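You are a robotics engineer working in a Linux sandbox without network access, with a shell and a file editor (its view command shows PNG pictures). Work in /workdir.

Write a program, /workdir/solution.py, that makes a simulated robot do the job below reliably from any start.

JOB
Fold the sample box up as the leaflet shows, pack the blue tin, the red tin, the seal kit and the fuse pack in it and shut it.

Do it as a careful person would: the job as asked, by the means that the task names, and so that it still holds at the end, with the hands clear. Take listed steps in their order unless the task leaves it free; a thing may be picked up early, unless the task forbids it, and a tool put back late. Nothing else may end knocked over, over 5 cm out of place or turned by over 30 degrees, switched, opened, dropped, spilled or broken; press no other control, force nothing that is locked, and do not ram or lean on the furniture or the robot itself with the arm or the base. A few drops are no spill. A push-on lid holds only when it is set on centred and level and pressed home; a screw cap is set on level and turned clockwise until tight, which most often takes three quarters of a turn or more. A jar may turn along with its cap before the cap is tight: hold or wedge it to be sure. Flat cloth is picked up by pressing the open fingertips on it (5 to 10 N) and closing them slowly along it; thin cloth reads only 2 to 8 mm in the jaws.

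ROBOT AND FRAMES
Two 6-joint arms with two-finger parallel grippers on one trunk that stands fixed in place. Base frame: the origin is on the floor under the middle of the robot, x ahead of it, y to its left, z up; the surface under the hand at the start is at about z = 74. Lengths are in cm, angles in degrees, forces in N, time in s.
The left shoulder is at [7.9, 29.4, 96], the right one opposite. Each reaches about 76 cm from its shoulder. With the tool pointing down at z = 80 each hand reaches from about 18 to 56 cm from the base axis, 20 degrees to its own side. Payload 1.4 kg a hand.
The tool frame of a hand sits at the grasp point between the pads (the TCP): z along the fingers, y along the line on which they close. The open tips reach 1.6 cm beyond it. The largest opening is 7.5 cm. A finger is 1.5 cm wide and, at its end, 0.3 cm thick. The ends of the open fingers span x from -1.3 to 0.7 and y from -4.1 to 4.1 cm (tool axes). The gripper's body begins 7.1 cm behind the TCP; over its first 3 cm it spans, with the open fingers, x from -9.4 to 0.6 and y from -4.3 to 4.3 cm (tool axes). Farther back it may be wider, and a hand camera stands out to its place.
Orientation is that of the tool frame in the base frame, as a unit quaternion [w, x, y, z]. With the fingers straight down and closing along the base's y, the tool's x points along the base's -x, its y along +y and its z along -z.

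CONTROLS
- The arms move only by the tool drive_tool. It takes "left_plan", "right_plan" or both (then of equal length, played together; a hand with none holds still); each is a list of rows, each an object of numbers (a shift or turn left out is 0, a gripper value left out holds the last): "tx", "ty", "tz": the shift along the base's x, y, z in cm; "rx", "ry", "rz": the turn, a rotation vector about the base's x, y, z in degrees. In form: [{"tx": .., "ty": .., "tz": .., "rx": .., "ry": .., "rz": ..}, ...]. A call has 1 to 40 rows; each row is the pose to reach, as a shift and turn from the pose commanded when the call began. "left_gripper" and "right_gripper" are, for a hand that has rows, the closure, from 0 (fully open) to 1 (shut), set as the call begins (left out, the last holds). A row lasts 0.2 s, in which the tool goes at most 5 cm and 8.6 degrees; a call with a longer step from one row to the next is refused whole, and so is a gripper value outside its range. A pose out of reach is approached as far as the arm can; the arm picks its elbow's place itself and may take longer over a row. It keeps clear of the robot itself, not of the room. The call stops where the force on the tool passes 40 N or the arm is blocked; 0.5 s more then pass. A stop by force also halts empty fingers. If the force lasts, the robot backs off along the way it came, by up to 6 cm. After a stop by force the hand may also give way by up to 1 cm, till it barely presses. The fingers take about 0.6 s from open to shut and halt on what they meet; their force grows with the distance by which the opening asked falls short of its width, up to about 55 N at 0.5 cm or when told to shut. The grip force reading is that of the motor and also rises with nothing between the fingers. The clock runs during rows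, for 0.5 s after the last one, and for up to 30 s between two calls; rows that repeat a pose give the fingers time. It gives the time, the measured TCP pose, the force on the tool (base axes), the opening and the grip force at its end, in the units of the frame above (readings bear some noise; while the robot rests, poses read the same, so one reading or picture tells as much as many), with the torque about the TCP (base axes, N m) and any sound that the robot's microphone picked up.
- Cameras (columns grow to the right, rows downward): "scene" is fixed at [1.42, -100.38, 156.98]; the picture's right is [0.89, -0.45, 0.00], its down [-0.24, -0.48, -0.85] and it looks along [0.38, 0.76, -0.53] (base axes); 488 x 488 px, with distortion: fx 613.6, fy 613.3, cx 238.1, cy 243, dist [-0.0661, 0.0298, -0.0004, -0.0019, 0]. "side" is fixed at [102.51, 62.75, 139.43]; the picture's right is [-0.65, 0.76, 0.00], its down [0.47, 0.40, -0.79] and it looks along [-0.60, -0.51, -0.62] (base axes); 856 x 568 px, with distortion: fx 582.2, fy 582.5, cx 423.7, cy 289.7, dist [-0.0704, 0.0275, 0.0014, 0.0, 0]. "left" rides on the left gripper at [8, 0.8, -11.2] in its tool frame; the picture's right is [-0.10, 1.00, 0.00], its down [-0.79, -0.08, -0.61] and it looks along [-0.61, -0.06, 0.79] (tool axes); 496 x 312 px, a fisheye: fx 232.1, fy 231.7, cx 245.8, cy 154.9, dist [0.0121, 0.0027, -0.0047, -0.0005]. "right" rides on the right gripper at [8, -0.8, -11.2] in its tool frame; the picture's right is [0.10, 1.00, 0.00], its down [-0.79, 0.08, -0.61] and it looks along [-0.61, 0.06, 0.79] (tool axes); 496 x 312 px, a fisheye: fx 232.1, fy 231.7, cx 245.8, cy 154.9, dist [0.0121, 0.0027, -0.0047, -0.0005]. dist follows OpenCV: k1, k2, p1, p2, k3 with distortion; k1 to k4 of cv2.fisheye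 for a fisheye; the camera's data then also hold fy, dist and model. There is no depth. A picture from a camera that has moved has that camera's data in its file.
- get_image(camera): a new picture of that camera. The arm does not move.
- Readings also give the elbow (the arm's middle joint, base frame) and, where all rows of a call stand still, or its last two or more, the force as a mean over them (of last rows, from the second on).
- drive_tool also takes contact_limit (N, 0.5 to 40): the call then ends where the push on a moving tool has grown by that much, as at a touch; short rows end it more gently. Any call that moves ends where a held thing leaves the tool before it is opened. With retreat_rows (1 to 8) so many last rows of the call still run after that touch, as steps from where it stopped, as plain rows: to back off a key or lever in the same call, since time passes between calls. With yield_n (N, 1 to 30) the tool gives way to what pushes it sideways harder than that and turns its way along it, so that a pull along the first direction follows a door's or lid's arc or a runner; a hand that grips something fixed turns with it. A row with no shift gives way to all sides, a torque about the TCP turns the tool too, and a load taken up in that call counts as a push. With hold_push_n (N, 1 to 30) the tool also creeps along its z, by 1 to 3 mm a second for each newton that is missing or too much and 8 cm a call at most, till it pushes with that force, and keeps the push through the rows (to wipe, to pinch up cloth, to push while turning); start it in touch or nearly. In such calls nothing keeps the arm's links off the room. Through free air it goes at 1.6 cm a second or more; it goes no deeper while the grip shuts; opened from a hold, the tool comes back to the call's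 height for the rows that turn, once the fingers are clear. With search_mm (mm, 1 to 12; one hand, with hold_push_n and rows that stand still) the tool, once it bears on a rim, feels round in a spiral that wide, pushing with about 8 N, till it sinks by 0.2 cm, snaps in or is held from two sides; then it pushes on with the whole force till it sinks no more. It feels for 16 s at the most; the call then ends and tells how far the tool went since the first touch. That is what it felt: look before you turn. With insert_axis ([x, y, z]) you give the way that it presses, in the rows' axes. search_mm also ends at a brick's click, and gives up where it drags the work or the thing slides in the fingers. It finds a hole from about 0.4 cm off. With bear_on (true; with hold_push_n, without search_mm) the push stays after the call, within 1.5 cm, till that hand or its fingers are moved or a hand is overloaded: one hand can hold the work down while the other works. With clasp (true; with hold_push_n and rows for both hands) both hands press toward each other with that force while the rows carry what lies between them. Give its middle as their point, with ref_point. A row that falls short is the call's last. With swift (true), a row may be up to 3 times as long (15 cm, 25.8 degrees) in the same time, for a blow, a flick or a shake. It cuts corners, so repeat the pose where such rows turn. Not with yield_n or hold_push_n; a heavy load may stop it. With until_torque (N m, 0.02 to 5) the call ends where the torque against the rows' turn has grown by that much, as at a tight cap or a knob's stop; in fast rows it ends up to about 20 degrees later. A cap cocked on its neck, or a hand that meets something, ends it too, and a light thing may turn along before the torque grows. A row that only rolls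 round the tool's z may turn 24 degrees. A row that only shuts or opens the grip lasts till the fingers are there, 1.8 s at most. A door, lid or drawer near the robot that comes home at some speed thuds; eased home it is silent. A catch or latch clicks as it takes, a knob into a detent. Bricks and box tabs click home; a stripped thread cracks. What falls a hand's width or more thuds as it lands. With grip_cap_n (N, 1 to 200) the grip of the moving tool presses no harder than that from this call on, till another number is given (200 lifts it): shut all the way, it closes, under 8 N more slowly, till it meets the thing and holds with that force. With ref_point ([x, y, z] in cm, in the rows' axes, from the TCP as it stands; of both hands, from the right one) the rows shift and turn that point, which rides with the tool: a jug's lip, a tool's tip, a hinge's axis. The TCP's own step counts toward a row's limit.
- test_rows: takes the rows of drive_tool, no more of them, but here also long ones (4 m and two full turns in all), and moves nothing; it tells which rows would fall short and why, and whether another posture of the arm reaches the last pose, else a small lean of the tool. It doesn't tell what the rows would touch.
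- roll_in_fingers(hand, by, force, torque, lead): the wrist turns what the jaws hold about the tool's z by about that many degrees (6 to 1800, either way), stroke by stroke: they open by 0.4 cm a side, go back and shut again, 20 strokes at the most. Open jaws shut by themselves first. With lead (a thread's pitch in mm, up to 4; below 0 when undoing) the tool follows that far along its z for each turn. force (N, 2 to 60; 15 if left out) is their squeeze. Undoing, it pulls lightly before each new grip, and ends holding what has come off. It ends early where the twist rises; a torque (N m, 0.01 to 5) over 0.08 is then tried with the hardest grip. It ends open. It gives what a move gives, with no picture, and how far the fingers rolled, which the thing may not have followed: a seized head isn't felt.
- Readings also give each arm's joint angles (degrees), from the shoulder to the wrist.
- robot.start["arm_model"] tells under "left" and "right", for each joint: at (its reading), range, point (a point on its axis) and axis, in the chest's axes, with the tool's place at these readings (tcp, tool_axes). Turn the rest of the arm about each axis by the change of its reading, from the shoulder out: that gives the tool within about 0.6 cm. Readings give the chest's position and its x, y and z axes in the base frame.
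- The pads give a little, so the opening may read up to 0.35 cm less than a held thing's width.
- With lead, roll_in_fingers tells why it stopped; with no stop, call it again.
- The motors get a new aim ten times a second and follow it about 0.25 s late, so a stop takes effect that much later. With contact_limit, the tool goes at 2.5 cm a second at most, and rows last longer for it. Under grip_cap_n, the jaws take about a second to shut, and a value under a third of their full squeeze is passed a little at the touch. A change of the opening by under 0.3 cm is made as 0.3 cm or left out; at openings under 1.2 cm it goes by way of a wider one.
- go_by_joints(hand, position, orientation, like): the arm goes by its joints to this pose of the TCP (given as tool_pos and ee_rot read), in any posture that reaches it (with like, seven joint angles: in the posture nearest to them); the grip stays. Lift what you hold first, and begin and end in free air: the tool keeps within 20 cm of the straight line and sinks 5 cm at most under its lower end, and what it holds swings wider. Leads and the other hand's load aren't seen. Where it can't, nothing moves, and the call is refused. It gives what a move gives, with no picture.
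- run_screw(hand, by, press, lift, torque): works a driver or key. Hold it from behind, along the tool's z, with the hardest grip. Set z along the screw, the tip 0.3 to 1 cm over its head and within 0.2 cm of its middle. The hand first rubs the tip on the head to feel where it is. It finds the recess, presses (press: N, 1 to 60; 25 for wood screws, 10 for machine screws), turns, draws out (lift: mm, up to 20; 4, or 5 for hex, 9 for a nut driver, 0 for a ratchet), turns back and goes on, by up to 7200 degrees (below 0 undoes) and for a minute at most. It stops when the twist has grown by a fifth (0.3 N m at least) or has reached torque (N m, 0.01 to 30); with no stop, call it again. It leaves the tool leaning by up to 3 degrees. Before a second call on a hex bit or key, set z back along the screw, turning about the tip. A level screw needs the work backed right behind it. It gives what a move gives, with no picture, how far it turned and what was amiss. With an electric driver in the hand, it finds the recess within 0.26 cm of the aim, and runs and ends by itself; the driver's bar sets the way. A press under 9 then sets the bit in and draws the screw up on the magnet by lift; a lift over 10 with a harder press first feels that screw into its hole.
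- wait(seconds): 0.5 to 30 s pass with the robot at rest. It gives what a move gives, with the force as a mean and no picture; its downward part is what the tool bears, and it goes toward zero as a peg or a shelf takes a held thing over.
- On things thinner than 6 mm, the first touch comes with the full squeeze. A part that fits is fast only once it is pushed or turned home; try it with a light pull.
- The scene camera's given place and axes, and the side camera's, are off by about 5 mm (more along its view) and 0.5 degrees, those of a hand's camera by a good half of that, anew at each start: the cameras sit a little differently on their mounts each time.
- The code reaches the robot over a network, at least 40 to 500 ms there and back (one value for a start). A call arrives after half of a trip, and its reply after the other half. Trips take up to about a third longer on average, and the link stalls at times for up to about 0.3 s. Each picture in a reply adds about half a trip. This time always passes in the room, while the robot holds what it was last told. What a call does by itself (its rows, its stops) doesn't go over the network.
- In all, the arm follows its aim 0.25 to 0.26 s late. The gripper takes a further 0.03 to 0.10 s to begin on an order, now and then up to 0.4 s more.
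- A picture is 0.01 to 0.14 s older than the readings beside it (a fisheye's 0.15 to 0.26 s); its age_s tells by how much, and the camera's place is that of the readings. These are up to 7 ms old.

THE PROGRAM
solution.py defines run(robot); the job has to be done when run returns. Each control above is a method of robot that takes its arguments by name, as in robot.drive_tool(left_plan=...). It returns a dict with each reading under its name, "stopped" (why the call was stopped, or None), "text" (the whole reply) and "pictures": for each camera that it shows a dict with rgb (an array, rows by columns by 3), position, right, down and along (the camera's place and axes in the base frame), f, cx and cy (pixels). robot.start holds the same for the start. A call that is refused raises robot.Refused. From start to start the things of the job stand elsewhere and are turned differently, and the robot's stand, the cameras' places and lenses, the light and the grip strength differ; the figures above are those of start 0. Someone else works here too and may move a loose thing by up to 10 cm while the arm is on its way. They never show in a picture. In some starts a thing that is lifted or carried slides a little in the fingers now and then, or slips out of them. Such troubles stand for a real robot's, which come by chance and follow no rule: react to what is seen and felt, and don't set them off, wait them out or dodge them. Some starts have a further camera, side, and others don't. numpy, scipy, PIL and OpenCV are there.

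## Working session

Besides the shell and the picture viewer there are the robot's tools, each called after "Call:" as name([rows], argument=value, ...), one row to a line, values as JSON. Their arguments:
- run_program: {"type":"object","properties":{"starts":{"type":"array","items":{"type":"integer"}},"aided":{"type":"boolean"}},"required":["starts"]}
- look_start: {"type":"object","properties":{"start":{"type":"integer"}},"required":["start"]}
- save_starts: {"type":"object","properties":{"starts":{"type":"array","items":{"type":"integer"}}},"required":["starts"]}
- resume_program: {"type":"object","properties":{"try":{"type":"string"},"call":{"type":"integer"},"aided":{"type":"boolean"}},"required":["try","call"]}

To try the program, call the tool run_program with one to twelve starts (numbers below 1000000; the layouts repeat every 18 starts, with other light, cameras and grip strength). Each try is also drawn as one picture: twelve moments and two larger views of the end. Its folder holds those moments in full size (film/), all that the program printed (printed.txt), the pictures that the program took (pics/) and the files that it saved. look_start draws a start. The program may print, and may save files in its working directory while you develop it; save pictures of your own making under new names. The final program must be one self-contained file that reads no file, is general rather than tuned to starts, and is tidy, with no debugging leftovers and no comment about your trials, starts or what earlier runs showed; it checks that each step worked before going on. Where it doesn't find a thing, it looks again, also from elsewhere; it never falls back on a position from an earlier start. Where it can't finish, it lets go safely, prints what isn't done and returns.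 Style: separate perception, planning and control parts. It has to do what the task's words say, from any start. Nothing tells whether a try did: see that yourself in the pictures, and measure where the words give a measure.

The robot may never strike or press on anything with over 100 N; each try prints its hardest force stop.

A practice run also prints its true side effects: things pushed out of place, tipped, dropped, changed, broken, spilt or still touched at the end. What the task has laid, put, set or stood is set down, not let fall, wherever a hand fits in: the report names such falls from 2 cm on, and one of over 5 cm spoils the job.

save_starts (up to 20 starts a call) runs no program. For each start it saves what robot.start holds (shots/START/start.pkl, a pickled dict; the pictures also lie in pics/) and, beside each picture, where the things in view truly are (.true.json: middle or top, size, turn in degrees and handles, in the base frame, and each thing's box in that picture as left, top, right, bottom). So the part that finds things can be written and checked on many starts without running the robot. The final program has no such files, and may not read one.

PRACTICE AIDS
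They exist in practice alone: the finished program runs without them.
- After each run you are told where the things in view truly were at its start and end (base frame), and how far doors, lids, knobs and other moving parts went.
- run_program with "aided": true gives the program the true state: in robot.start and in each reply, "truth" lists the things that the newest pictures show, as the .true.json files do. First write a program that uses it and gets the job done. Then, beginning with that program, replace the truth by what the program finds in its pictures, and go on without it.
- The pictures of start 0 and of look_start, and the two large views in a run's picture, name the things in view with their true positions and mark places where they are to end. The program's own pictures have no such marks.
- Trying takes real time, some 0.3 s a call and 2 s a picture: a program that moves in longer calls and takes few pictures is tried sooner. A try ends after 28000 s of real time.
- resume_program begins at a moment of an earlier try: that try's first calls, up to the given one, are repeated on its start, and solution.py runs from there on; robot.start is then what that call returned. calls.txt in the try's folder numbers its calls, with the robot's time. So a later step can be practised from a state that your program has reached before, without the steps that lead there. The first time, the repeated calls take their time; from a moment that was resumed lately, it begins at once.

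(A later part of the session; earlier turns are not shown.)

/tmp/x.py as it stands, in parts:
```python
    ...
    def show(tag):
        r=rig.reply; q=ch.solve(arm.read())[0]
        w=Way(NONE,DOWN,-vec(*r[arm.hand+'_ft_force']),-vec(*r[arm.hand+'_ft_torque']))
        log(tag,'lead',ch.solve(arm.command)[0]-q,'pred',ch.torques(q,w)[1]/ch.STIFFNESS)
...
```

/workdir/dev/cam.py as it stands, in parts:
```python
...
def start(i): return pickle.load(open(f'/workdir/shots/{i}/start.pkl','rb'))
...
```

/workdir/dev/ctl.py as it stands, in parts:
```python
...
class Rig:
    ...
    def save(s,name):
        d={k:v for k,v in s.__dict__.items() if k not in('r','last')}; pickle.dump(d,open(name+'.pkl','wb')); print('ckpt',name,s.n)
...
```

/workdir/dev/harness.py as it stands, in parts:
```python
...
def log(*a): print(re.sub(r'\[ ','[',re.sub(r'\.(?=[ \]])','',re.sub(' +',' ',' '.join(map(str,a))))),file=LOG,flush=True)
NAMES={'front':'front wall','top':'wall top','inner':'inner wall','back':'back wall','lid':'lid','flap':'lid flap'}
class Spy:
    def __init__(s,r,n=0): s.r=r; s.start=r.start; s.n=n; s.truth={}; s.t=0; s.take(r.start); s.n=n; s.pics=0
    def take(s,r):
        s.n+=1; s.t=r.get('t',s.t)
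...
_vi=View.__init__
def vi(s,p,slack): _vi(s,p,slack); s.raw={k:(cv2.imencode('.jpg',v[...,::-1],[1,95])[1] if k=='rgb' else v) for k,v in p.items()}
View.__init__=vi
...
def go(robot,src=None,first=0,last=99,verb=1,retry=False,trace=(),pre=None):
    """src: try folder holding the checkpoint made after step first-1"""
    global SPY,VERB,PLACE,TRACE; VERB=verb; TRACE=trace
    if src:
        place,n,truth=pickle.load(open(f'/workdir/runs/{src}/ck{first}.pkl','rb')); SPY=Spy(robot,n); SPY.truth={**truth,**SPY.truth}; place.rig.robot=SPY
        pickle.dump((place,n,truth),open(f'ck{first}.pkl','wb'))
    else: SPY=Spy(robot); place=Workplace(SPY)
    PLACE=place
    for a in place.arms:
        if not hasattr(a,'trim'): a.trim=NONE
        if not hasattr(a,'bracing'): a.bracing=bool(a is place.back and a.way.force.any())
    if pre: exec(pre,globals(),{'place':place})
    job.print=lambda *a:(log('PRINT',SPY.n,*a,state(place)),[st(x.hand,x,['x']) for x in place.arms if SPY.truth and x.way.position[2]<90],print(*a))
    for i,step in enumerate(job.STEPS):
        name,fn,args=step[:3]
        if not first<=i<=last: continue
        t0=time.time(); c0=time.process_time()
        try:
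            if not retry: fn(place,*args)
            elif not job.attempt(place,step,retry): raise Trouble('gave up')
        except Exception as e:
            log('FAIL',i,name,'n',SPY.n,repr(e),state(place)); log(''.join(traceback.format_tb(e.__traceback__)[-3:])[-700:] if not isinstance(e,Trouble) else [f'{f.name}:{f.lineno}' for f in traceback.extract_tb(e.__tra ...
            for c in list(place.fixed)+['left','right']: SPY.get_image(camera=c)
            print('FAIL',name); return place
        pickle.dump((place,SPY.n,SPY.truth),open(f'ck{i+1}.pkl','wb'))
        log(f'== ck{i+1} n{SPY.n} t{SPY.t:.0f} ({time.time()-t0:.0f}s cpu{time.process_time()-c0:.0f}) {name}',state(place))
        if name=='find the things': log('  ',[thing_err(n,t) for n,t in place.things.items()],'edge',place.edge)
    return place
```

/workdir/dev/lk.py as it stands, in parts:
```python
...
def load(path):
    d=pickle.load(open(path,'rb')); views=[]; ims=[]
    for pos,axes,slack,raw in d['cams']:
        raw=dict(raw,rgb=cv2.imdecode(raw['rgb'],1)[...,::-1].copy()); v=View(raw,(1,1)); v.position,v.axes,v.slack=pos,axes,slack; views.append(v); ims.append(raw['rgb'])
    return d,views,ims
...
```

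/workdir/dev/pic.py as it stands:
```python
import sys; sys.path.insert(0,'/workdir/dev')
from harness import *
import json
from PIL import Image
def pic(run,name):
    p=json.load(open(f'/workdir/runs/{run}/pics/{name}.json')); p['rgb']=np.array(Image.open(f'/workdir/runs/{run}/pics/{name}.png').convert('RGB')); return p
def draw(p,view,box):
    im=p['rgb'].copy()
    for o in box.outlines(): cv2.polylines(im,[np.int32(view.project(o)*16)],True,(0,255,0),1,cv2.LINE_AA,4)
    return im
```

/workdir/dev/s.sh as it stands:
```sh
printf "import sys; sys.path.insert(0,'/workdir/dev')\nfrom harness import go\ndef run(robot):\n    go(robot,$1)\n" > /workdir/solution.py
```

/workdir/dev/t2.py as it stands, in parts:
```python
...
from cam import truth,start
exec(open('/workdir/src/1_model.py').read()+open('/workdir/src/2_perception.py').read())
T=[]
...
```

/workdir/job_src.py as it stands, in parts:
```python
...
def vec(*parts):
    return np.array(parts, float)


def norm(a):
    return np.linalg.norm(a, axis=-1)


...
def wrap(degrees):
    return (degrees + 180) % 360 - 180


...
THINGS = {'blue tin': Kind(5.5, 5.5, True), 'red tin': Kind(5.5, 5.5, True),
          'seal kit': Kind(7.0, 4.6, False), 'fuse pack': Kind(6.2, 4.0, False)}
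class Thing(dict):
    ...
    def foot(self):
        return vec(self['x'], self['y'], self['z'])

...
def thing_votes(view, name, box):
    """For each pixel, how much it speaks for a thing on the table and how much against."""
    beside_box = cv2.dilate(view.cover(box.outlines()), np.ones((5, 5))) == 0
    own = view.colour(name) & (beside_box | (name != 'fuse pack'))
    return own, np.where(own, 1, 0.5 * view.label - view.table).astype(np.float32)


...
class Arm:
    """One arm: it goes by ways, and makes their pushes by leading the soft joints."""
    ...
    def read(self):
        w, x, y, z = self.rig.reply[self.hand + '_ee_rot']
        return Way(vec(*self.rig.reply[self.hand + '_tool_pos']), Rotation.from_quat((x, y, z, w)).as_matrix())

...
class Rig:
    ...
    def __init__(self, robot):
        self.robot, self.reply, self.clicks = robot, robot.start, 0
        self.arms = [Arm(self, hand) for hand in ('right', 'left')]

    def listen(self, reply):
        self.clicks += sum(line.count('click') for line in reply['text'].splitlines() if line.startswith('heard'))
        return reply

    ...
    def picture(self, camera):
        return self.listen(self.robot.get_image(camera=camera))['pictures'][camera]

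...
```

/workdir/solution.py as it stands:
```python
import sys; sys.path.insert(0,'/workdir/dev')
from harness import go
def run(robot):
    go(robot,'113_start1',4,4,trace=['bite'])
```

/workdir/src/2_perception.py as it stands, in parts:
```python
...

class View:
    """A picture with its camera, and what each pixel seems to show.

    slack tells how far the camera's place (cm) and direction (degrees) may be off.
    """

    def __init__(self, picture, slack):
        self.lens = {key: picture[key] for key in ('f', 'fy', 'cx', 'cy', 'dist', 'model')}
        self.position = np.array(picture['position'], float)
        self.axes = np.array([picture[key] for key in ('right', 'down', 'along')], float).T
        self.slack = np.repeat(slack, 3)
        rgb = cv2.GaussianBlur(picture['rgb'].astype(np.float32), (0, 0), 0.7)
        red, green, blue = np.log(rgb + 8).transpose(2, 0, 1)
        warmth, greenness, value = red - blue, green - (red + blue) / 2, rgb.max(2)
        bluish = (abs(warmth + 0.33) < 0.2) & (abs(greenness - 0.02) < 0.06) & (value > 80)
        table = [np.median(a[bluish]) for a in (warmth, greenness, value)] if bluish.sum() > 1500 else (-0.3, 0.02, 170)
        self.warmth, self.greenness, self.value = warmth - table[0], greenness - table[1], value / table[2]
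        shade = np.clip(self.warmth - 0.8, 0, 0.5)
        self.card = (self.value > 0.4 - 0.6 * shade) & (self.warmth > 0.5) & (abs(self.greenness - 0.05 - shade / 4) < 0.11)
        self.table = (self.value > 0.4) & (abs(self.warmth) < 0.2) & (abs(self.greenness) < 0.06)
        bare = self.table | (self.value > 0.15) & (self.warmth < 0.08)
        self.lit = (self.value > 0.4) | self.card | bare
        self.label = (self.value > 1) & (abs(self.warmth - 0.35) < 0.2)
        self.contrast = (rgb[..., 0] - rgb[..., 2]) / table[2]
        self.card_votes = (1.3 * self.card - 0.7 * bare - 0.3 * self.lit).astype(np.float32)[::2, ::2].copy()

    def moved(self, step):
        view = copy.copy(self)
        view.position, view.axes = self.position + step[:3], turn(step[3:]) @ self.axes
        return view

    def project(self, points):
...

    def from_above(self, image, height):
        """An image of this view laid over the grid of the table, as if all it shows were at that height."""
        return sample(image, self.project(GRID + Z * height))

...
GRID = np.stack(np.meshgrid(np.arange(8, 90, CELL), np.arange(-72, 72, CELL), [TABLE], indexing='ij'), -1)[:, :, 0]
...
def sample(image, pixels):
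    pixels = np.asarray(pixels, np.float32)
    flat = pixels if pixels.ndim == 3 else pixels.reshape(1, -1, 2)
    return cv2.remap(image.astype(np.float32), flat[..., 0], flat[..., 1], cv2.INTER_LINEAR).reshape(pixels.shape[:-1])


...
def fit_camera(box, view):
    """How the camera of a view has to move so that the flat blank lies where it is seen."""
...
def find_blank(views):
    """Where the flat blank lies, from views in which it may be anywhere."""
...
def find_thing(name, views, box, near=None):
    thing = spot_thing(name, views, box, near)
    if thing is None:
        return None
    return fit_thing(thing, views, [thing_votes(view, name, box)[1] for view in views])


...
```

View /tmp/w/a.png

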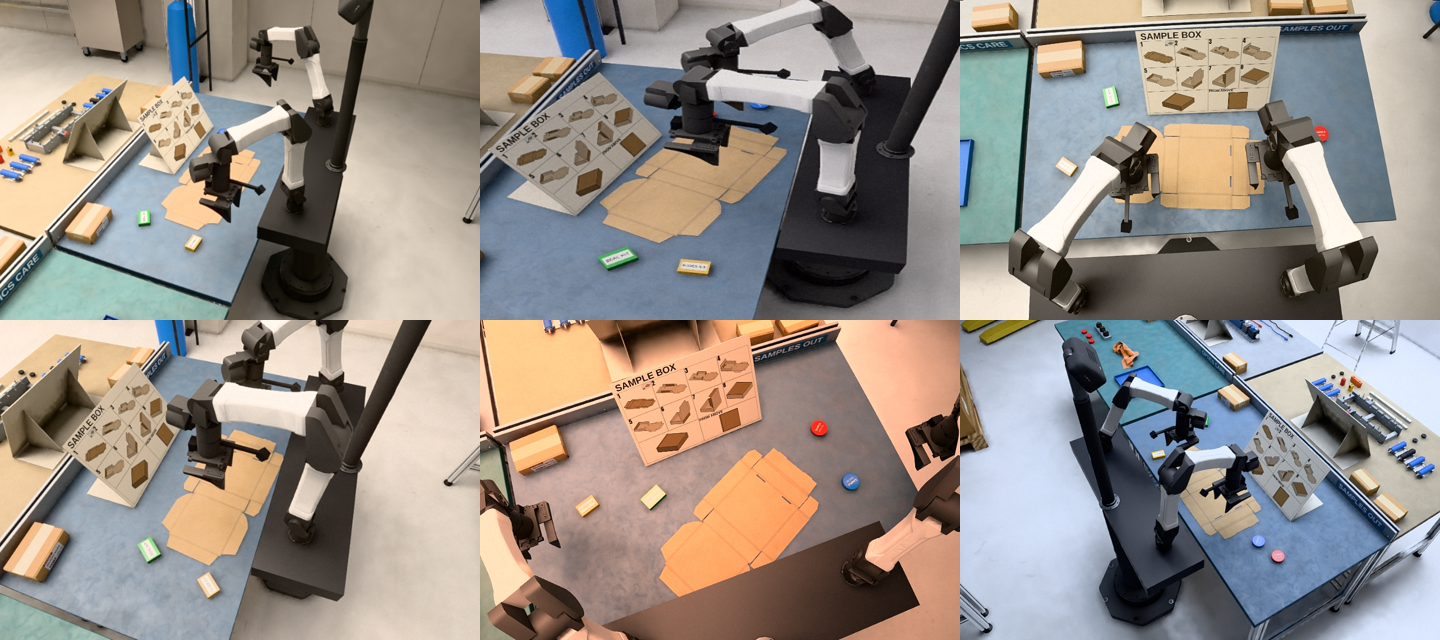

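```bash
cd /workdir; cat > /tmp/e.py <<'E'
import sys; sys.path.insert(0,'/workdir/dev'); from ed import sub
s=open('/workdir/src/2_perception.py').read()
moved=s[s.index('    def moved(self, step):'):s.index('    def from_above(')]
sub(2,moved,'',
('class View:',"        self.warmth, self.greenness, self.value = warmth"),
'''class Camera:
    """The place and the lens of the camera that took a picture."""

    def __init__(self, picture):
        self.lens = {key: picture[key] for key in ('f', 'fy', 'cx', 'cy', 'dist', 'model')}
        self.position = np.array(picture['position'], float)
        self.axes = np.array([picture[key] for key in ('right', 'down', 'along')], float).T

'''+moved.replace('view','camera')+'''
def tints(rgb):
    """Warmth, greenness and brightness of each pixel. A colour cast only shifts the first two."""
    red, green, blue = np.log(rgb + 8).transpose(2, 0, 1)
    return red - blue, green - (red + blue) / 2, rgb.max(2)


def table_tint(picture):
    """The tint that the table has in a camera, from a picture of much of it: it is the bluest large thing there."""
    middle = GRID[(abs(GRID[..., 0] - 39) < 12) & (abs(GRID[..., 1]) < 55)]
    pixels = Camera(picture).project(middle)
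    seen = np.stack([sample(image, pixels) for image in tints(picture['rgb'].astype(np.float32))], 1)
    seen = seen[seen[:, 2] > 90]
    return np.median(seen[seen[:, 0] <= np.percentile(seen[:, 0], 30)], 0) + (0.03, 0, 0)


class View(Camera):
    """A picture with its camera, and what each pixel seems to show.

    slack tells how far the camera's place (cm) and direction (degrees) may be off.
    """

    def __init__(self, picture, slack):
        super().__init__(picture)
        self.slack = np.repeat(slack, 3)
        rgb = cv2.GaussianBlur(picture['rgb'].astype(np.float32), (0, 0), 0.7)
        (warmth, greenness, value), table = tints(rgb), picture['table']
        alike = (abs(warmth - table[0]) < 0.16) & (abs(greenness - table[1]) < 0.06) & (value > 80)
        if alike.sum() > 1500:
            table = [np.median(a[alike]) for a in (warmth, greenness, value)]
''')
sub(4,"        self.arms = [Arm(self, hand) for hand in ('right', 'left')]\n","        self.arms = [Arm(self, hand) for hand in ('right', 'left')]\n        self.tints = {name: table_tint(picture) for name, picture in robot.start['pictures'].items()}\n",
"        return self.listen(self.robot.get_image(camera=camera))['pictures'][camera]","        return dict(self.listen(self.robot.get_image(camera=camera))['pictures'][camera], table=self.tints[camera])")
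E
python3 /tmp/e.py; sed -i "s/^    PLACE=place$/    PLACE=place\n    if not hasattr(place.rig,'tints'): place.rig.tints={c:(-.3,.02,170) for c in ('left','right','scene','side')}/" dev/harness.py
sed -i "s/def vi(s,p,slack): _vi(s,p,slack)/def vi(s,p,slack): p.setdefault('table',(-.3,.02,170)); _vi(s,p,slack)/" dev/harness.py
cat > dev/t1.py <<'E'
import sys; sys.path.insert(0,'/workdir/dev')
from pic import *
from multiprocessing import Pool
def one(d):
    s=pickle.load(open(f'/workdir/shots/{d}/start.pkl','rb')); t={}
    for f in glob.glob(f'/workdir/shots/{d}/pics/*.true.json'):
        j=json.load(open(f))
        for x in (j if isinstance(j,list) else j['things']): t[x['name']]=x
    ps={k:dict(p,table=table_tint(p)) for k,p in s['pictures'].items()}
    vs={k:View(p,(1.,3.) if k in('left','right') else (.6,.5)) for k,p in ps.items()}
    views=list(vs.values()); f=find_blank(views); b=f.box; tb=t['sample box']
    views=[v.moved(m) for v,m in zip(views,f.moves)]; out=[]; bad=0
    for n in THINGS:
        x=find_thing(n,views,b); e=9 if x is None else norm(x.foot[:2]-t[n]['centre'][:2]) if n in t else -1
        out.append('%.1f'%e); bad|=e>1.2
    e=vec(b['x']-tb['centre'][0],b['y']-tb['centre'][1],wrap(b['yaw']-tb['yaw'])); sup=[round(fit_camera(b,v).support,2) for v in vs.values()]
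    tt=np.array([p['table'] for p in ps.values()])
    if bad or abs(e).max()>1.5 or f.support<.5 or min(sup)<.45 or abs(tt[:,0]+.3).max()>.2: return f"{d} {e} {f.support:.2f} {dict(zip(vs,map(float,sup)))} {out} {tt[:,0].round(2).tolist()}"
cv2.setNumThreads(1)
with Pool(os.cpu_count()) as P:
    for r in P.imap(one,sorted(os.listdir('/workdir/shots'),key=int)):
        if r: print(r)
E
nproc; time python3 dev/t1.py
```

```text
2
3 [ 0.1 -0.4  0.2] 0.85 {'scene': 0.9, 'right': 0.88, 'left': 0.85, 'side': 0.77} ['1.0', '0.9', '0.6', '0.5'] [-0.39, -0.39, -0.68, -0.34]
111 [-0.  -0.2  0.2] 0.86 {'scene': 0.85, 'right': 0.9, 'left': 0.8, 'side': 0.91} ['0.4', '0.4', '0.2', '0.3'] [-0.23, -0.27, -0.19, -0.04]
117 [ 0.2 -0.3 -0.5] 0.88 {'scene': 0.93, 'right': 0.87, 'left': 0.85, 'side': 0.87} ['0.8', '0.8', '0.6', '0.5'] [-0.22, -0.21, -0.23, -0.08]
135 [-0.   0.1 -0.5] 0.80 {'scene': 0.88, 'right': 0.84, 'left': 0.92, 'side': 0.23} ['0.0', '0.1', '0.1', '0.2'] [-0.45, -0.24, -0.3, -0.26]
140 [ 0.   0.  -0.4] 0.81 {'scene': 0.86, 'right': 0.89, 'left': 0.88, 'side': 0.7} ['0.3', '0.4', '0.1', '22.2'] [-0.35, -0.28, -0.32, 0.21]
144 [ 0.   0.1 -0.4] 0.88 {'scene': 0.94, 'right': 0.88, 'left': 0.89, 'side': 0.88} ['0.6', '0.6', '0.0', '26.6'] [-0.22, -0.15, -0.27, -0.29]
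147 [ 0.1  0.2 -0. ] 0.70 {'scene': 0.91, 'right': 0.86, 'left': 0.9, 'side': 0.17} ['0.2', '0.2', '0.2', '0.3'] [-0.33, -0.31, -0.34, -0.28]
156 [ 0.3  0.2 -0. ] 0.90 {'scene': 0.94, 'right': 0.89, 'left': 0.95, 'side': 0.94} ['0.5', '0.4', '0.4', '0.4'] [-0.37, -0.47, -0.45, -0.5]
158 [-0.2  0.4 -0.6] 0.73 {'scene': 0.84, 'right': 0.89, 'left': 0.88, 'side': 0.41} ['0.3', '0.2', '0.3', '0.3'] [-0.2, -0.19, -0.14, -0.18]
real	2m4.837s
user	4m3.597s
sys	0m1.443s
```

```bash
cd /workdir; cat > /tmp/d7.py <<'E'
import sys; sys.path.insert(0,'/workdir/dev')
from pic import *
rows=[]
for d in (140,144):
    s=pickle.load(open(f'/workdir/shots/{d}/start.pkl','rb'))
    ps={k:dict(p,table=table_tint(p)) for k,p in s['pictures'].items()}
    vs={k:View(p,(1.,3.) if k in('left','right') else (.6,.5)) for k,p in ps.items()}
    views=list(vs.values()); f=find_blank(views); b=f.box
    views=[v.moved(m) for v,m in zip(views,f.moves)]
    x=find_thing('fuse pack',views,b); print(x); ims=[]
    for v,p in zip(views,ps.values()):
        im=p['rgb'].copy(); own=thing_votes(v,'fuse pack',b)[0]; im[own]=(im[own]*.5+(0,0,127)); c=v.project(x.foot+Z); cv2.circle(im,tuple(map(int,c)),16,(0,255,0),1); ims.append(cv2.resize(im,(450,330)))
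    rows.append(np.hstack(ims))
Image.fromarray(np.vstack(rows)).save('/tmp/w/a.png')
E
python3 /tmp/d7.py
```

```text
{'name': 'fuse pack', 'x': np.float64(73.89999999999999), 'y': np.float64(40.1), 'z': 74.0, 'yaw': 4.5}
{'name': 'fuse pack', 'x': np.float64(89.7), 'y': np.float64(44.599999999999994), 'z': 74.0, 'yaw': 24.0}
```

View /tmp/w/a.png

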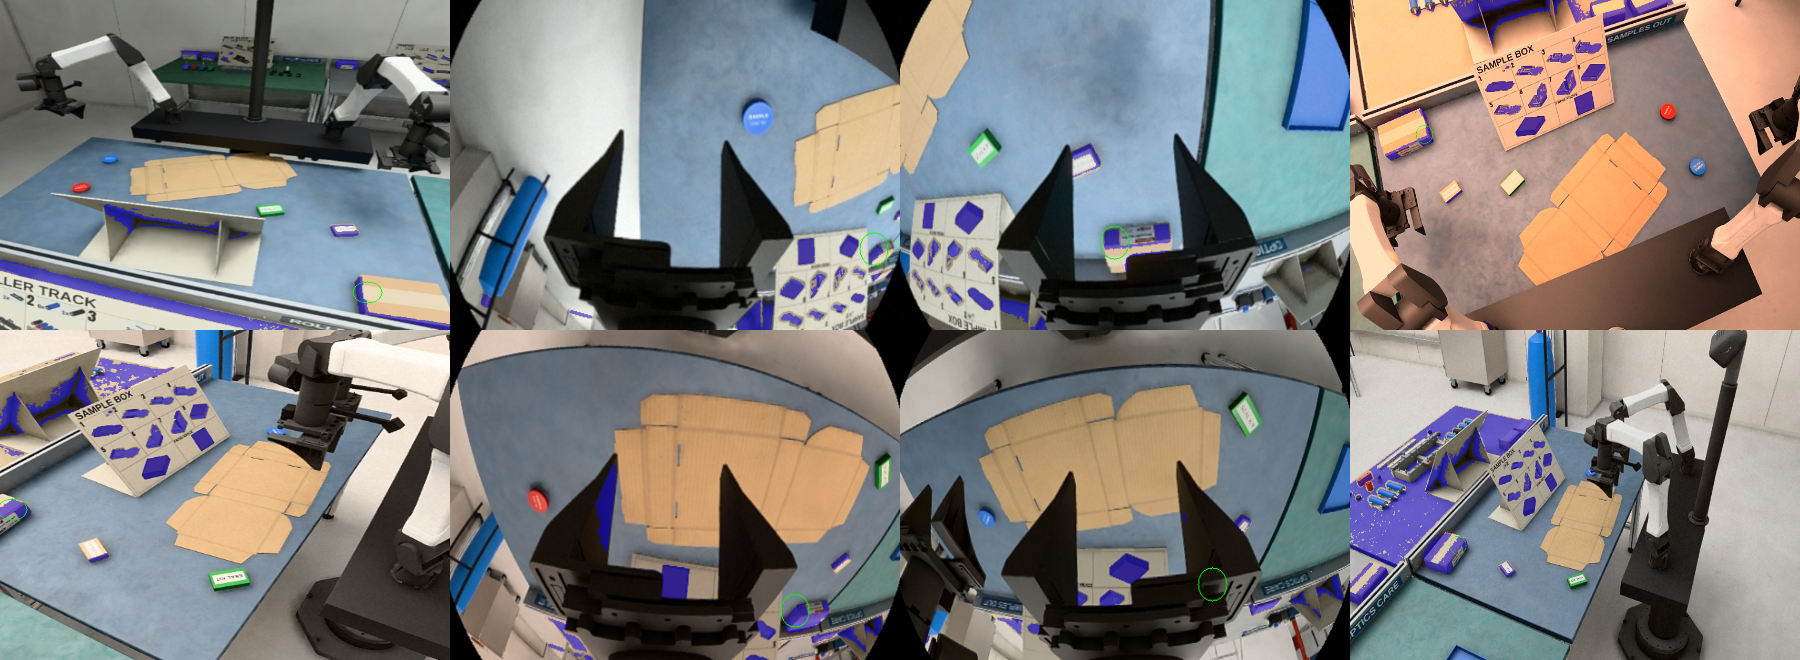

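```bash
cd /workdir; cat > /tmp/d8.py <<'E'
import sys; sys.path.insert(0,'/workdir/dev')
from pic import *
for d in range(18):
    t={}
    for f in glob.glob(f'/workdir/shots/{d}/pics/*.true.json'):
        j=json.load(open(f))
        for x in (j if isinstance(j,list) else j['things']): t[x['name']]=x
    b=t['sample box']
    print(d,'box',np.round(b['centre'][:2]),b['yaw'],*[f"({t[n]['centre'][0]:.0f},{t[n]['centre'][1]:.0f})r{np.hypot(t[n]['centre'][0]-7.9,abs(t[n]['centre'][1])-29.4):.0f}" for n in THINGS])
E
python3 /tmp/d8.py
```

```text
0 box [46.  0.] 6.0 (54,-25)r47 (54,-39)r47 (35,40)r29 (63,47)r58
1 box [ 33. -12.] 4.0 (40,-40)r34 (29,-44)r25 (55,21)r48 (35,31)r28
2 box [44. -9.] -5.0 (43,-36)r36 (53,-49)r49 (70,23)r63 (46,38)r39
3 box [31.  1.] -9.0 (51,-27)r43 (24,-25)r17 (46,41)r39 (33,53)r34
4 box [41.  2.] 169.0 (56,-27)r48 (28,-38)r22 (50,27)r42 (29,36)r22
5 box [45.  7.] -4.0 (55,-21)r48 (28,-35)r20 (63,45)r57 (39,50)r37
6 box [39. -6.] 10.0 (50,-34)r42 (41,-41)r35 (56,26)r49 (43,36)r36
7 box [45.  0.] 32.0 (62,-24)r55 (35,-24)r27 (60,39)r53 (46,37)r39
8 box [36. -9.] -2.0 (42,-39)r35 (25,-40)r20 (55,26)r47 (23,34)r16
9 box [33.  7.] -6.0 (59,-18)r52 (28,-31)r20 (48,44)r43 (27,48)r27
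10 box [41.  8.] -13.0 (40,-35)r33 (51,-22)r44 (36,57)r39 (27,47)r26
11 box [48. -4.] 13.0 (52,-42)r46 (41,-43)r36 (54,41)r48 (39,38)r33
12 box [ 46. -13.] 23.0 (73,-28)r65 (40,-39)r33 (52,20)r45 (53,39)r46
13 box [36. -9.] 19.0 (62,-36)r54 (31,-37)r25 (32,38)r26 (43,34)r36
14 box [ 34. -14.] 28.0 (31,-46)r28 (52,-44)r46 (48,15)r42 (52,36)r45
15 box [42.  1.] -5.0 (69,-16)r62 (44,-26)r36 (46,53)r45 (30,46)r28
16 box [ 41. -15.] 1.0 (44,-42)r38 (46,-52)r45 (62,34)r54 (29,24)r22
17 box [38.  5.] -17.0 (32,-29)r24 (45,-20)r39 (48,48)r44 (32,48)r30
```

```bash
cd /workdir; cat > /tmp/e.py <<'E'
import sys; sys.path.insert(0,'/workdir/dev'); from ed import sub
sub(2,"    score = np.sum(scores, 0) * (abs(GRID[..., 1]) < 64)\n","    score = np.sum(scores, 0) * WITHIN_REACH\n",
"[TABLE], indexing='ij'), -1)[:, :, 0]\n","[TABLE], indexing='ij'), -1)[:, :, 0]\nWITHIN_REACH = np.clip((74 - norm(abs(GRID[..., :2]) - (7.9, 29.4))) / 12, 0, 1) * (abs(GRID[..., 1]) < 66)\n")
E
python3 /tmp/e.py; python3 /tmp/d7.py; sh dev/s.sh "retry=3,trace=['roll_front','sweep','click_home']"
```

```text
{'name': 'fuse pack', 'x': np.float64(52.1), 'y': np.float64(35.6), 'z': 74.0, 'yaw': -69.0}
{'name': 'fuse pack', 'x': np.float64(63.199999999999996), 'y': np.float64(46.7), 'z': 74.0, 'yaw': -27.0}
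```

Call:
run_program(starts=[3,4,8,9,10,11], aided=true)

```text
start 3: the program ran to its end; ended at 1324 s after 731 calls; force stops 1, the hardest at 40 N; side effects: none; picture: runs/119_start3/film.png
truly, at the start (base frame, cm): sample box middle [31.2, 0.7, 74.1], turned -9.0 degrees; blue tin middle [50.9, -26.6, 74.9], turned -81.0 degrees; sample box inside top [31.2, 0.9, 74.3], turned -9.0 degrees; red tin middle [24.0, -24.6, 74.9], turned -21.0 degrees; seal kit middle [45.6, 41.1, 74.9], turned 118.0 degrees; fuse pack middle [32.9, 53.1, 74.9], turned 42.0 degrees; sample box front wall middle [29.4, -10.8, 74.1], turned to -0.0 degrees (shut 90.0, open 0.0); sample box wall top middle [28.9, -13.5, 74.1], turned to -0.0 degrees (shut 90.0, open 0.0); sample box inner wall middle [28.5, -16.2, 74.1], turned to 0.0 degrees (shut 90.0, open 0.0); sample box right front ear middle [41.3, -12.8, 74.1], turned to -0.0 degrees (shut 90.0, open 0.0); sample box right side middle [43.1, -1.2, 74.1], turned to 0.0 degrees (shut 90.0, open 0.0); sample box left front ear middle [17.4, -9.0, 74.1], turned to -0.0 degrees (shut 90.0, open 0.0); sample box left side middle [19.2, 2.6, 74.1], turned to 0.0 degrees (shut 90.0, open 0.0); sample box back wall middle [33.0, 12.2, 74.1], turned to -0.0 degrees (shut 90.0, open 0.0); sample box lid flap middle [36.3, 33.7, 74.1], turned to 0.0 degrees (shut 90.0, open 0.0); sample box right back ear middle [44.9, 10.3, 74.1], turned to 0.0 degrees (shut 90.0, open 0.0)
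truly, at the end (base frame, cm): sample box inside top [41.3, -4.1, 74.3], turned 3.0 degrees; sample box wall top middle [41.7, -13.1, 79.1], turned to 80.4 degrees (shut 90.0, open 0.0); sample box front wall middle [41.7, -13.4, 76.6], turned to 89.5 degrees (shut 90.0, open 0.0); sample box inner wall middle [41.7, -12.7, 76.8], turned to 98.7 degrees (shut 90.0, open 0.0); sample box left side middle [31.6, -4.7, 76.6], turned to 89.7 degrees (shut 90.0, open 0.0); sample box left lid wing middle [32.0, -4.2, 76.8], turned to 87.9 degrees (shut 90.0, open 0.0); sample box back wall middle [40.8, 5.0, 76.6], turned to 87.5 degrees (shut 90.0, open 0.0); sample box lid middle [41.2, -3.5, 78.7], turned to 94.6 degrees (shut 90.0, open 0.0); sample box right side middle [50.9, -3.8, 76.6], turned to 89.6 degrees (shut 90.0, open 0.0); sample box right lid wing middle [50.4, -3.4, 76.8], turned to 90.1 degrees (shut 90.0, open 0.0)
truly, parts that move: sample box front wall turns from 90 (shut) to 0 (open) degrees: -0 at the start, -2 to 90.6 on the way, 89.5 at the end; sample box wall top turns from 90 (shut) to 0 (open) degrees: -0 at the start, -0.1 to 98.4 on the way, 80.4 at the end; sample box inner wall turns from 90 (shut) to 0 (open) degrees: 0 at the start, 0 to 110.2 on the way, 98.7 at the end; sample box right front ear turns from 90 (shut) to 0 (open) degrees: -0 at the start, -33.8 to 159.5 on the way, 89.6 at the end; sample box right side turns from 90 (shut) to 0 (open) degrees: 0 at the start, 0 to 148.1 on the way, 89.6 at the end; sample box left front ear turns from 90 (shut) to 0 (open) degrees: -0 at the start, -48.6 to 161.1 on the way, 89.6 at the end; sample box left side turns from 90 (shut) to 0 (open) degrees: 0 at the start, 0 to 151.8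 on the way, 89.7 at the end; sample box back wall turns from 90 (shut) to 0 (open) degrees: -0 at the start, -3.3 to 90.6 on the way, 87.5 at the end
shut the lid: a move was cut short (stopped in row 3 (left hand): the force on the tool passed its limit at 40 N (the readings are from after the stop); the commanded pose is now the measured one)
shut the lid: a move was cut short (stopped in row 1 (left hand): the arm was blocked (hand on something outside); the commanded pose is now the measured one)
the left hand is not clear yet: the left hand finds no free way
shut the lid: a move was cut short (stopped in row 3 (left hand): the arm was blocked (hand on something outside); the commanded pose is now the measured one)
FAIL shut the lid

start 4: the program ran to its end; ended at 1063 s after 676 calls; force stops 0; side effects: none; picture: runs/119_start4/film.png
truly, at the start (base frame, cm): sample box middle [40.9, 2.1, 74.1], turned 169.0 degrees; blue tin middle [56.0, -26.7, 74.9], turned 159.0 degrees; sample box inside top [40.8, 2.0, 74.3], turned 169.0 degrees; red tin middle [28.3, -38.5, 74.9], turned 125.0 degrees; seal kit middle [50.0, 26.9, 74.9], turned 166.0 degrees; fuse pack middle [29.4, 35.8, 74.9], turned 44.0 degrees; sample box right lid wing middle [25.5, -18.3, 74.1], turned to 0.0 degrees (shut 90.0, open 0.0); sample box lid middle [36.5, -20.2, 74.1], turned to 0.0 degrees (shut 90.0, open 0.0); sample box right front ear middle [31.2, 16.0, 74.1], turned to -0.0 degrees (shut 90.0, open 0.0); sample box right back ear middle [26.8, -6.9, 74.1], turned to 0.0 degrees (shut 90.0, open 0.0); sample box back wall middle [38.6, -9.3, 74.1], turned to -0.0 degrees (shut 90.0, open 0.0); sample box right side middle [29.0, 4.5,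 74.1], turned to 0.0 degrees (shut 90.0, open 0.0); sample box lid flap middle [34.4, -30.6, 74.1], turned to 0.0 degrees (shut 90.0, open 0.0); sample box front wall middle [43.1, 13.6, 74.1], turned to -0.0 degrees (shut 90.0, open 0.0); sample box wall top middle [43.6, 16.3, 74.1], turned to -0.0 degrees (shut 90.0, open 0.0); sample box inner wall middle [44.2, 19.0, 74.1], turned to 0.0 degrees (shut 90.0, open 0.0)
truly, at the end (base frame, cm): sample box middle [38.5, 3.2, 74.1], turned 177.0 degrees; fuse pack middle [34.7, 7.0, 75.2], turned -94.0 degrees; sample box wall top middle [39.0, 12.1, 79.1], turned to 86.0 degrees (shut 90.0, open 0.0); sample box front wall middle [39.0, 12.4, 76.6], turned to 89.4 degrees (shut 90.0, open 0.0); sample box inner wall middle [39.0, 11.7, 76.7], turned to 93.2 degrees (shut 90.0, open 0.0); sample box lid flap middle [38.9, 11.2, 76.4], turned to 85.1 degrees (shut 90.0, open 0.0); sample box back wall middle [37.9, -6.0, 76.6], turned to 87.5 degrees (shut 90.0, open 0.0); sample box right back ear middle [31.0, -5.2, 76.6], turned to 89.4 degrees (shut 90.0, open 0.0); sample box right side middle [28.8, 3.8, 76.6], turned to 89.7 degrees (shut 90.0, open 0.0); sample box right lid wing middle [29.2, 3.3, 76.8], turned to 87.9 degrees (shut 90.0, open 0.0); sample box lid middle [38.4, 2.5, 78.7], turned to 94.6 degrees (shut 90.0, open 0.0); sample box left side middle [48.1, 2.6, 76.6], turned to 89.7 degrees (shut 90.0, open 0.0)
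truly, parts that move: sample box right lid wing turns from 90 (shut) to 0 (open) degrees: 0 at the start, 0 to 149.9 on the way, 87.9 at the end; sample box lid turns from 90 (shut) to 0 (open) degrees: 0 at the start, -1.3 to 94.7 on the way, 94.6 at the end; sample box right front ear turns from 90 (shut) to 0 (open) degrees: -0 at the start, -41.7 to 160.4 on the way, 89.6 at the end; sample box right back ear turns from 90 (shut) to 0 (open) degrees: 0 at the start, -41.7 to 159.6 on the way, 89.4 at the end; sample box back wall turns from 90 (shut) to 0 (open) degrees: -0 at the start, -2.7 to 90.5 on the way, 87.5 at the end; sample box right side turns from 90 (shut) to 0 (open) degrees: 0 at the start, 0 to 150 on the way, 89.7 at the end; sample box lid flap turns from 90 (shut) to 0 (open) degrees: 0 at the start, -23 to 101.3 on the way, 85.1 at the end; sample box front wall turns from 90 (shut) to 0 (open) degrees: -0 at the start, -2.6 to 90.6 on the way, 89.4 at the end
shut the lid: the lid does not stay shut

start 8: the program ran to its end; ended at 1271 s after 674 calls; force stops 0; side effects: none; picture: runs/119_start8/film.png
truly, at the start (base frame, cm): sample box middle [36.0, -8.8, 74.1], turned -2.0 degrees; blue tin middle [41.6, -39.4, 74.9], turned -21.0 degrees; sample box inside top [36.0, -8.6, 74.3], turned -2.0 degrees; red tin middle [25.1, -39.5, 74.9], turned -125.0 degrees; seal kit middle [55.2, 25.8, 74.9], turned -145.0 degrees; fuse pack middle [23.4, 33.8, 74.9], turned 161.0 degrees; sample box wall top middle [35.6, -23.2, 74.1], turned to -0.0 degrees (shut 90.0, open 0.0); sample box front wall middle [35.7, -20.4, 74.1], turned to -0.0 degrees (shut 90.0, open 0.0); sample box inner wall middle [35.5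, -26.0, 74.1], turned to 0.0 degrees (shut 90.0, open 0.0); sample box left front ear middle [23.6, -20.2, 74.1], turned to -0.0 degrees (shut 90.0, open 0.0); sample box right front ear middle [47.8, -20.9, 74.1], turned to -0.0 degrees (shut 90.0, open 0.0); sample box left side middle [23.9, -8.4, 74.1], turned to 0.0 degrees (shut 90.0, open 0.0); sample box right side middle [48.1, -9.2, 74.1], turned to 0.0 degrees (shut 90.0, open 0.0); sample box lid flap middle [37.1, 24.5, 74.1], turned to 0.0 degrees (shut 90.0, open 0.0); sample box back wall middle [36.4, 2.8, 74.1], turned to -0.0 degrees (shut 90.0, open 0.0); sample box left back ear middle [24.3, 3.1, 74.1], turned to 0.0 degrees (shut 90.0, open 0.0)
truly, at the end (base frame, cm): sample box middle [38.0, -4.5, 74.1], turned 3.0 degrees; blue tin middle [42.5, -8.1, 75.2], turned -168.0 degrees; sample box inside top [38.0, -4.3, 74.3], turned 3.0 degrees; red tin middle [33.9, -8.3, 75.2], turned 27.0 degrees; seal kit middle [42.5, 0.3, 75.2], turned 93.0 degrees; fuse pack middle [33.7, 0.0, 75.2], turned 93.0 degrees; sample box wall top middle [38.4, -13.3, 79.1], turned to 80.7 degrees (shut 90.0, open 0.0); sample box front wall middle [38.4, -13.6, 76.6], turned to 89.5 degrees (shut 90.0, open 0.0); sample box inner wall middle [38.4, -12.9, 76.8], turned to 98.4 degrees (shut 90.0, open 0.0); sample box lid flap middle [38.4, -12.5, 76.4], turned to 85.1 degrees (shut 90.0, open 0.0); sample box left side middle [28.3, -4.9, 76.6], turned to 89.8 degrees (shut 90.0, open 0.0); sample box left lid wing middle [28.7, -4.4, 76.8], turned to 87.9 degrees (shut 90.0, open 0.0); sample box lid middle [37.9, -3.7, 78.7], turned to 94.6 degrees (shut 90.0, open 0.0); sample box back wall middle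 [37.5, 4.8, 76.6], turned to 87.5 degrees (shut 90.0, open 0.0); sample box right back ear middle [44.5, 4.7, 76.6], turned to 89.4 degrees (shut 90.0, open 0.0); sample box right side middle [47.6, -4.0, 76.6], turned to 89.7 degrees (shut 90.0, open 0.0)
truly, parts that move: sample box wall top turns from 90 (shut) to 0 (open) degrees: -0 at the start, -0.2 to 98.4 on the way, 80.7 at the end; sample box front wall turns from 90 (shut) to 0 (open) degrees: -0 at the start, -1.1 to 90.6 on the way, 89.5 at the end; sample box inner wall turns from 90 (shut) to 0 (open) degrees: 0 at the start, 0 to 109.8 on the way, 98.4 at the end; sample box left front ear turns from 90 (shut) to 0 (open) degrees: -0 at the start, -46.9 to 160.9 on the way, 89.6 at the end; sample box right front ear turns from 90 (shut) to 0 (open) degrees: -0 at the start, -48.8 to 159.3 on the way, 89.6 at the end; sample box left side turns from 90 (shut) to 0 (open) degrees: 0 at the start, 0 to 151.3 on the way, 89.8 at the end; sample box right side turns from 90 (shut) to 0 (open) degrees: 0 at the start, 0 to 151.8 on the way, 89.7 at the end; sample box lid flap turns from 90 (shut) to 0 (open) degrees: 0 at the start, -22.7 to 101.3 on the way, 85.1 at the end

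start 9: the program ran to its end; ended at 987 s after 651 calls; force stops 0; side effects: none; picture: runs/119_start9/film.png
truly, at the start (base frame, cm): sample box middle [32.8, 6.7, 74.1], turned -6.0 degrees; blue tin middle [58.6, -17.6, 74.9], turned 67.0 degrees; sample box inside top [32.8, 6.9, 74.3], turned -6.0 degrees; red tin middle [27.9, -31.3, 74.9], turned -172.0 degrees; seal kit middle [48.5, 44.2, 74.9], turned -37.0 degrees; fuse pack middle [27.2, 48.5, 74.9], turned -38.0 degrees; sample box back wall middle [34.1, 18.3, 74.1], turned to -0.0 degrees (shut 90.0, open 0.0); sample box lid middle [35.3, 29.3, 74.1], turned to 0.0 degrees (shut 90.0, open 0.0); sample box left lid wing middle [24.3, 30.9, 74.1], turned to 0.0 degrees (shut 90.0, open 0.0); sample box left back ear middle [22.0, 19.6, 74.1], turned to 0.0 degrees (shut 90.0, open 0.0); sample box wall top middle [31.2, -7.6, 74.1], turned to -0.0 degrees (shut 90.0, open 0.0); sample box front wall middle [31.5, -4.8, 74.1], turned to -0.0 degrees (shut 90.0, open 0.0); sample box inner wall middle [30.9, -10.3, 74.1], turned to 0.0 degrees (shut 90.0, open 0.0); sample box left front ear middle [19.4, -3.6, 74.1], turned to -0.0 degrees (shut 90.0, open 0.0); sample box right lid wing middle [46.4, 28.4, 74.1], turned to 0.0 degrees (shut 90.0, open 0.0); sample box lid flap middle [36.5, 39.9, 74.1], turned to 0.0 degrees (shut 90.0, open 0.0)
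truly, at the end (base frame, cm): sample box middle [37.0, -5.1, 74.1], turned 3.0 degrees; blue tin middle [41.5, -8.8, 75.2], turned -112.0 degrees; sample box inside top [37.0, -5.0, 74.3], turned 3.0 degrees; red tin middle [33.2, -9.2, 75.2], turned 26.0 degrees; seal kit middle [41.1, -0.9, 75.2], turned -87.0 degrees; fuse pack middle [32.8, -0.8, 75.2], turned -88.0 degrees; sample box wall top middle [37.5, -14.0, 79.1], turned to 82.2 degrees (shut 90.0, open 0.0); sample box front wall middle [37.5, -14.3, 76.6], turned to 89.5 degrees (shut 90.0, open 0.0); sample box inner wall middle [37.5, -13.6, 76.7], turned to 97.0 degrees (shut 90.0, open 0.0); sample box lid flap middle [37.4, -13.1, 76.4], turned to 85.1 degrees (shut 90.0, open 0.0); sample box left side middle [27.4, -5.6, 76.6], turned to 89.7 degrees (shut 90.0, open 0.0); sample box left lid wing middle [27.8, -5.1, 76.8], turned to 88.6 degrees (shut 90.0, open 0.0); sample box lid middle [37.0, -4.4, 78.7], turned to 94.6 degrees (shut 90.0, open 0.0); sample box back wall middle [36.6, 4.1, 76.6], turned to 87.5 degrees (shut 90.0, open 0.0); sample box left back ear middle [29.7, 3.4, 76.6], turned to 89.4 degrees (shut 90.0, open 0.0); sample box right side middle [46.7, -4.7, 76.6], turned to 89.7 degrees (shut 90.0, open 0.0)
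truly, parts that move: sample box back wall turns from 90 (shut) to 0 (open) degrees: -0 at the start, -3.2 to 90.6 on the way, 87.5 at the end; sample box lid turns from 90 (shut) to 0 (open) degrees: 0 at the start, -1.3 to 94.7 on the way, 94.6 at the end; sample box left lid wing turns from 90 (shut) to 0 (open) degrees: 0 at the start, 0 to 154.3 on the way, 88.6 at the end; sample box left back ear turns from 90 (shut) to 0 (open) degrees: 0 at the start, -30 to 160.4 on the way, 89.4 at the end; sample box wall top turns from 90 (shut) to 0 (open) degrees: -0 at the start, -0.1 to 98.4 on the way, 82.2 at the end; sample box front wall turns from 90 (shut) to 0 (open) degrees: -0 at the start, -2.2 to 90.7 on the way, 89.5 at the end; sample box inner wall turns from 90 (shut) to 0 (open) degrees: 0 at the start, 0 to 108.9 on the way, 97 at the end; sample box left front ear turns from 90 (shut) to 0 (open) degrees: -0 at the start, -30.1 to 160.3 on the way, 89.6 at the end

start 10: the program ran to its end; ended at 1274 s after 774 calls; force stops 1, the hardest at 40 N; side effects: none; picture: runs/119_start10/film.png
truly, at the start (base frame, cm): sample box middle [41.3, 8.3, 74.1], turned -13.0 degrees; blue tin middle [40.2, -35.4, 74.9], turned -154.0 degrees; sample box inside top [41.3, 8.4, 74.3], turned -13.0 degrees; red tin middle [51.4, -22.0, 74.9], turned 151.0 degrees; seal kit middle [36.4, 56.6, 74.9], turned 165.0 degrees; fuse pack middle [27.3, 46.9, 74.9], turned -54.0 degrees; sample box left back ear middle [32.1, 22.3, 74.1], turned to 0.0 degrees (shut 90.0, open 0.0); sample box inner wall middle [37.4, -8.5, 74.1], turned to 0.0 degrees (shut 90.0, open 0.0); sample box wall top middle [38.0, -5.8, 74.1], turned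 to -0.0 degrees (shut 90.0, open 0.0); sample box front wall middle [38.7, -3.1, 74.1], turned to -0.0 degrees (shut 90.0, open 0.0); sample box left front ear middle [26.8, -0.5, 74.1], turned to -0.0 degrees (shut 90.0, open 0.0); sample box left lid wing middle [35.7, 33.2, 74.1], turned to 0.0 degrees (shut 90.0, open 0.0); sample box left side middle [29.5, 11.0, 74.1], turned to 0.0 degrees (shut 90.0, open 0.0); sample box back wall middle [43.9, 19.6, 74.1], turned to -0.0 degrees (shut 90.0, open 0.0); sample box lid middle [46.4, 30.4, 74.1], turned to 0.0 degrees (shut 90.0, open 0.0); sample box right front ear middle [50.4, -5.9, 74.1], turned to -0.0 degrees (shut 90.0, open 0.0)
truly, at the end (base frame, cm): sample box middle [38.1, -5.1, 74.1], turned 4.0 degrees; blue tin middle [42.6, -8.5, 75.2], turned 44.0 degrees; sample box inside top [38.0, -4.9, 74.3], turned 4.0 degrees; red tin middle [34.2, -9.1, 75.2], turned -40.0 degrees; seal kit middle [42.1, -0.4, 75.2], turned 94.0 degrees; fuse pack middle [33.5, -0.9, 75.2], turned -86.0 degrees; sample box wall top middle [38.6, -13.9, 79.1], turned to 80.1 degrees (shut 90.0, open 0.0); sample box front wall middle [38.7, -14.2, 76.6], turned to 89.5 degrees (shut 90.0, open 0.0); sample box inner wall middle [38.6, -13.5, 76.8], turned to 98.9 degrees (shut 90.0, open 0.0); sample box lid flap middle [38.6, -13.0, 76.4], turned to 85.1 degrees (shut 90.0, open 0.0); sample box left side middle [28.4, -5.7, 76.6], turned to 89.7 degrees (shut 90.0, open 0.0); sample box left lid wing middle [28.8, -5.2, 76.8], turned to 88.8 degrees (shut 90.0, open 0.0); sample box lid middle [38.0, -4.3, 78.7], turned to 94.6 degrees (shut 90.0, open 0.0); sample box back wall middle [37.4, 4.2, 76.6], turned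 to 87.5 degrees (shut 90.0, open 0.0); sample box left back ear middle [30.6, 3.3, 76.6], turned to 89.4 degrees (shut 90.0, open 0.0); sample box right side middle [47.7, -4.4, 76.6], turned to 89.7 degrees (shut 90.0, open 0.0)
truly, parts that move: sample box left back ear turns from 90 (shut) to 0 (open) degrees: 0 at the start, -39.4 to 160.1 on the way, 89.4 at the end; sample box inner wall turns from 90 (shut) to 0 (open) degrees: 0 at the start, 0 to 110.2 on the way, 98.9 at the end; sample box wall top turns from 90 (shut) to 0 (open) degrees: -0 at the start, -0.2 to 98.5 on the way, 80.1 at the end; sample box front wall turns from 90 (shut) to 0 (open) degrees: -0 at the start, -0.6 to 90.6 on the way, 89.5 at the end; sample box left front ear turns from 90 (shut) to 0 (open) degrees: -0 at the start, -39.5 to 160.4 on the way, 89.6 at the end; sample box left lid wing turns from 90 (shut) to 0 (open) degrees: 0 at the start, 0 to 154.2 on the way, 88.8 at the end; sample box left side turns from 90 (shut) to 0 (open) degrees: 0 at the start, 0 to 149.5 on the way, 89.7 at the end; sample box back wall turns from 90 (shut) to 0 (open) degrees: -0 at the start, -4.3 to 90.6 on the way, 87.5 at the end
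raise the near side: the near side does not stay up

start 11: the program ran to its end; ended at 1099 s after 688 calls; force stops 0; side effects: none; picture: runs/119_start11/film.png
truly, at the start (base frame, cm): sample box middle [47.6, -4.5, 74.1], turned 13.0 degrees; blue tin middle [52.3, -41.9, 74.9], turned 119.0 degrees; sample box inside top [47.6, -4.4, 74.3], turned 13.0 degrees; red tin middle [41.2, -42.6, 74.9], turned -177.0 degrees; seal kit middle [54.2, 40.7, 74.9], turned -106.0 degrees; fuse pack middle [39.3, 37.9, 74.9], turned -106.0 degrees; sample box left lid wing middle [31.8, 15.6, 74.1], turned to 0.0 degrees (shut 90.0, open 0.0); sample box left back ear middle [33.3, 4.1, 74.1], turned to 0.0 degrees (shut 90.0, open 0.0); sample box left front ear middle [38.4, -18.6, 74.1], turned to -0.0 degrees (shut 90.0, open 0.0); sample box left side middle [35.8, -7.2, 74.1], turned to 0.0 degrees (shut 90.0, open 0.0); sample box lid middle [42.7, 17.7, 74.1], turned to 0.0 degrees (shut 90.0, open 0.0); sample box back wall middle [45.1, 6.8, 74.1], turned to -0.0 degrees (shut 90.0, open 0.0); sample box front wall middle [50.2, -15.9, 74.1], turned to -0.0 degrees (shut 90.0, open 0.0); sample box wall top middle [50.8, -18.6, 74.1], turned to -0.0 degrees (shut 90.0, open 0.0); sample box lid flap middle [40.4, 28.1, 74.1], turned to 0.0 degrees (shut 90.0, open 0.0); sample box inner wall middle [51.4, -21.3, 74.1], turned to 0.0 degrees (shut 90.0, open 0.0)
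truly, at the end (base frame, cm): sample box wall top middle [37.7, -13.3, 79.1], turned to 87.6 degrees (shut 90.0, open 0.0); sample box front wall middle [37.7, -13.7, 76.6], turned to 89.4 degrees (shut 90.0, open 0.0); sample box inner wall middle [37.6, -12.9, 76.7], turned to 91.6 degrees (shut 90.0, open 0.0); sample box back wall middle [37.2, 4.8, 76.6], turned to 87.5 degrees (shut 90.0, open 0.0); sample box left side middle [27.8, -4.7, 76.6], turned to 89.8 degrees (shut 90.0, open 0.0); sample box left lid wing middle [28.1, -4.3, 76.8], turned to 87.9 degrees (shut 90.0, open 0.0); sample box lid middle [37.4, -3.8, 78.7], turned to 94.6 degrees (shut 90.0, open 0.0); sample box right back ear middle [44.1, 4.6, 76.6], turned to 89.4 degrees (shut 90.0, open 0.0); sample box right side middle [47.1, -4.2, 76.6], turned to 89.8 degrees (shut 90.0, open 0.0); sample box right lid wing middle [46.6, -3.8, 76.8], turned to 89.5 degrees (shut 90.0, open 0.0)
truly, parts that move: sample box left lid wing turns from 90 (shut) to 0 (open) degrees: 0 at the start, 0 to 150.5 on the way, 87.9 at the end; sample box left back ear turns from 90 (shut) to 0 (open) degrees: 0 at the start, -49.6 to 160.5 on the way, 89.4 at the end; sample box left front ear turns from 90 (shut) to 0 (open) degrees: -0 at the start, -49.6 to 160.2 on the way, 89.6 at the end; sample box left side turns from 90 (shut) to 0 (open) degrees: 0 at the start, 0 to 152.1 on the way, 89.8 at the end; sample box lid turns from 90 (shut) to 0 (open) degrees: 0 at the start, -1.3 to 94.7 on the way, 94.6 at the end; sample box back wall turns from 90 (shut) to 0 (open) degrees: -0 at the start, -3 to 90.5 on the way, 87.5 at the end; sample box front wall turns from 90 (shut) to 0 (open) degrees: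 -0 at the start, -1.4 to 90.6 on the way, 89.4 at the end; sample box wall top turns from 90 (shut) to 0 (open) degrees: -0 at the start, -0 to 98.3 on the way, 87.6 at the end
shut the lid: the lid does not stay shut
```

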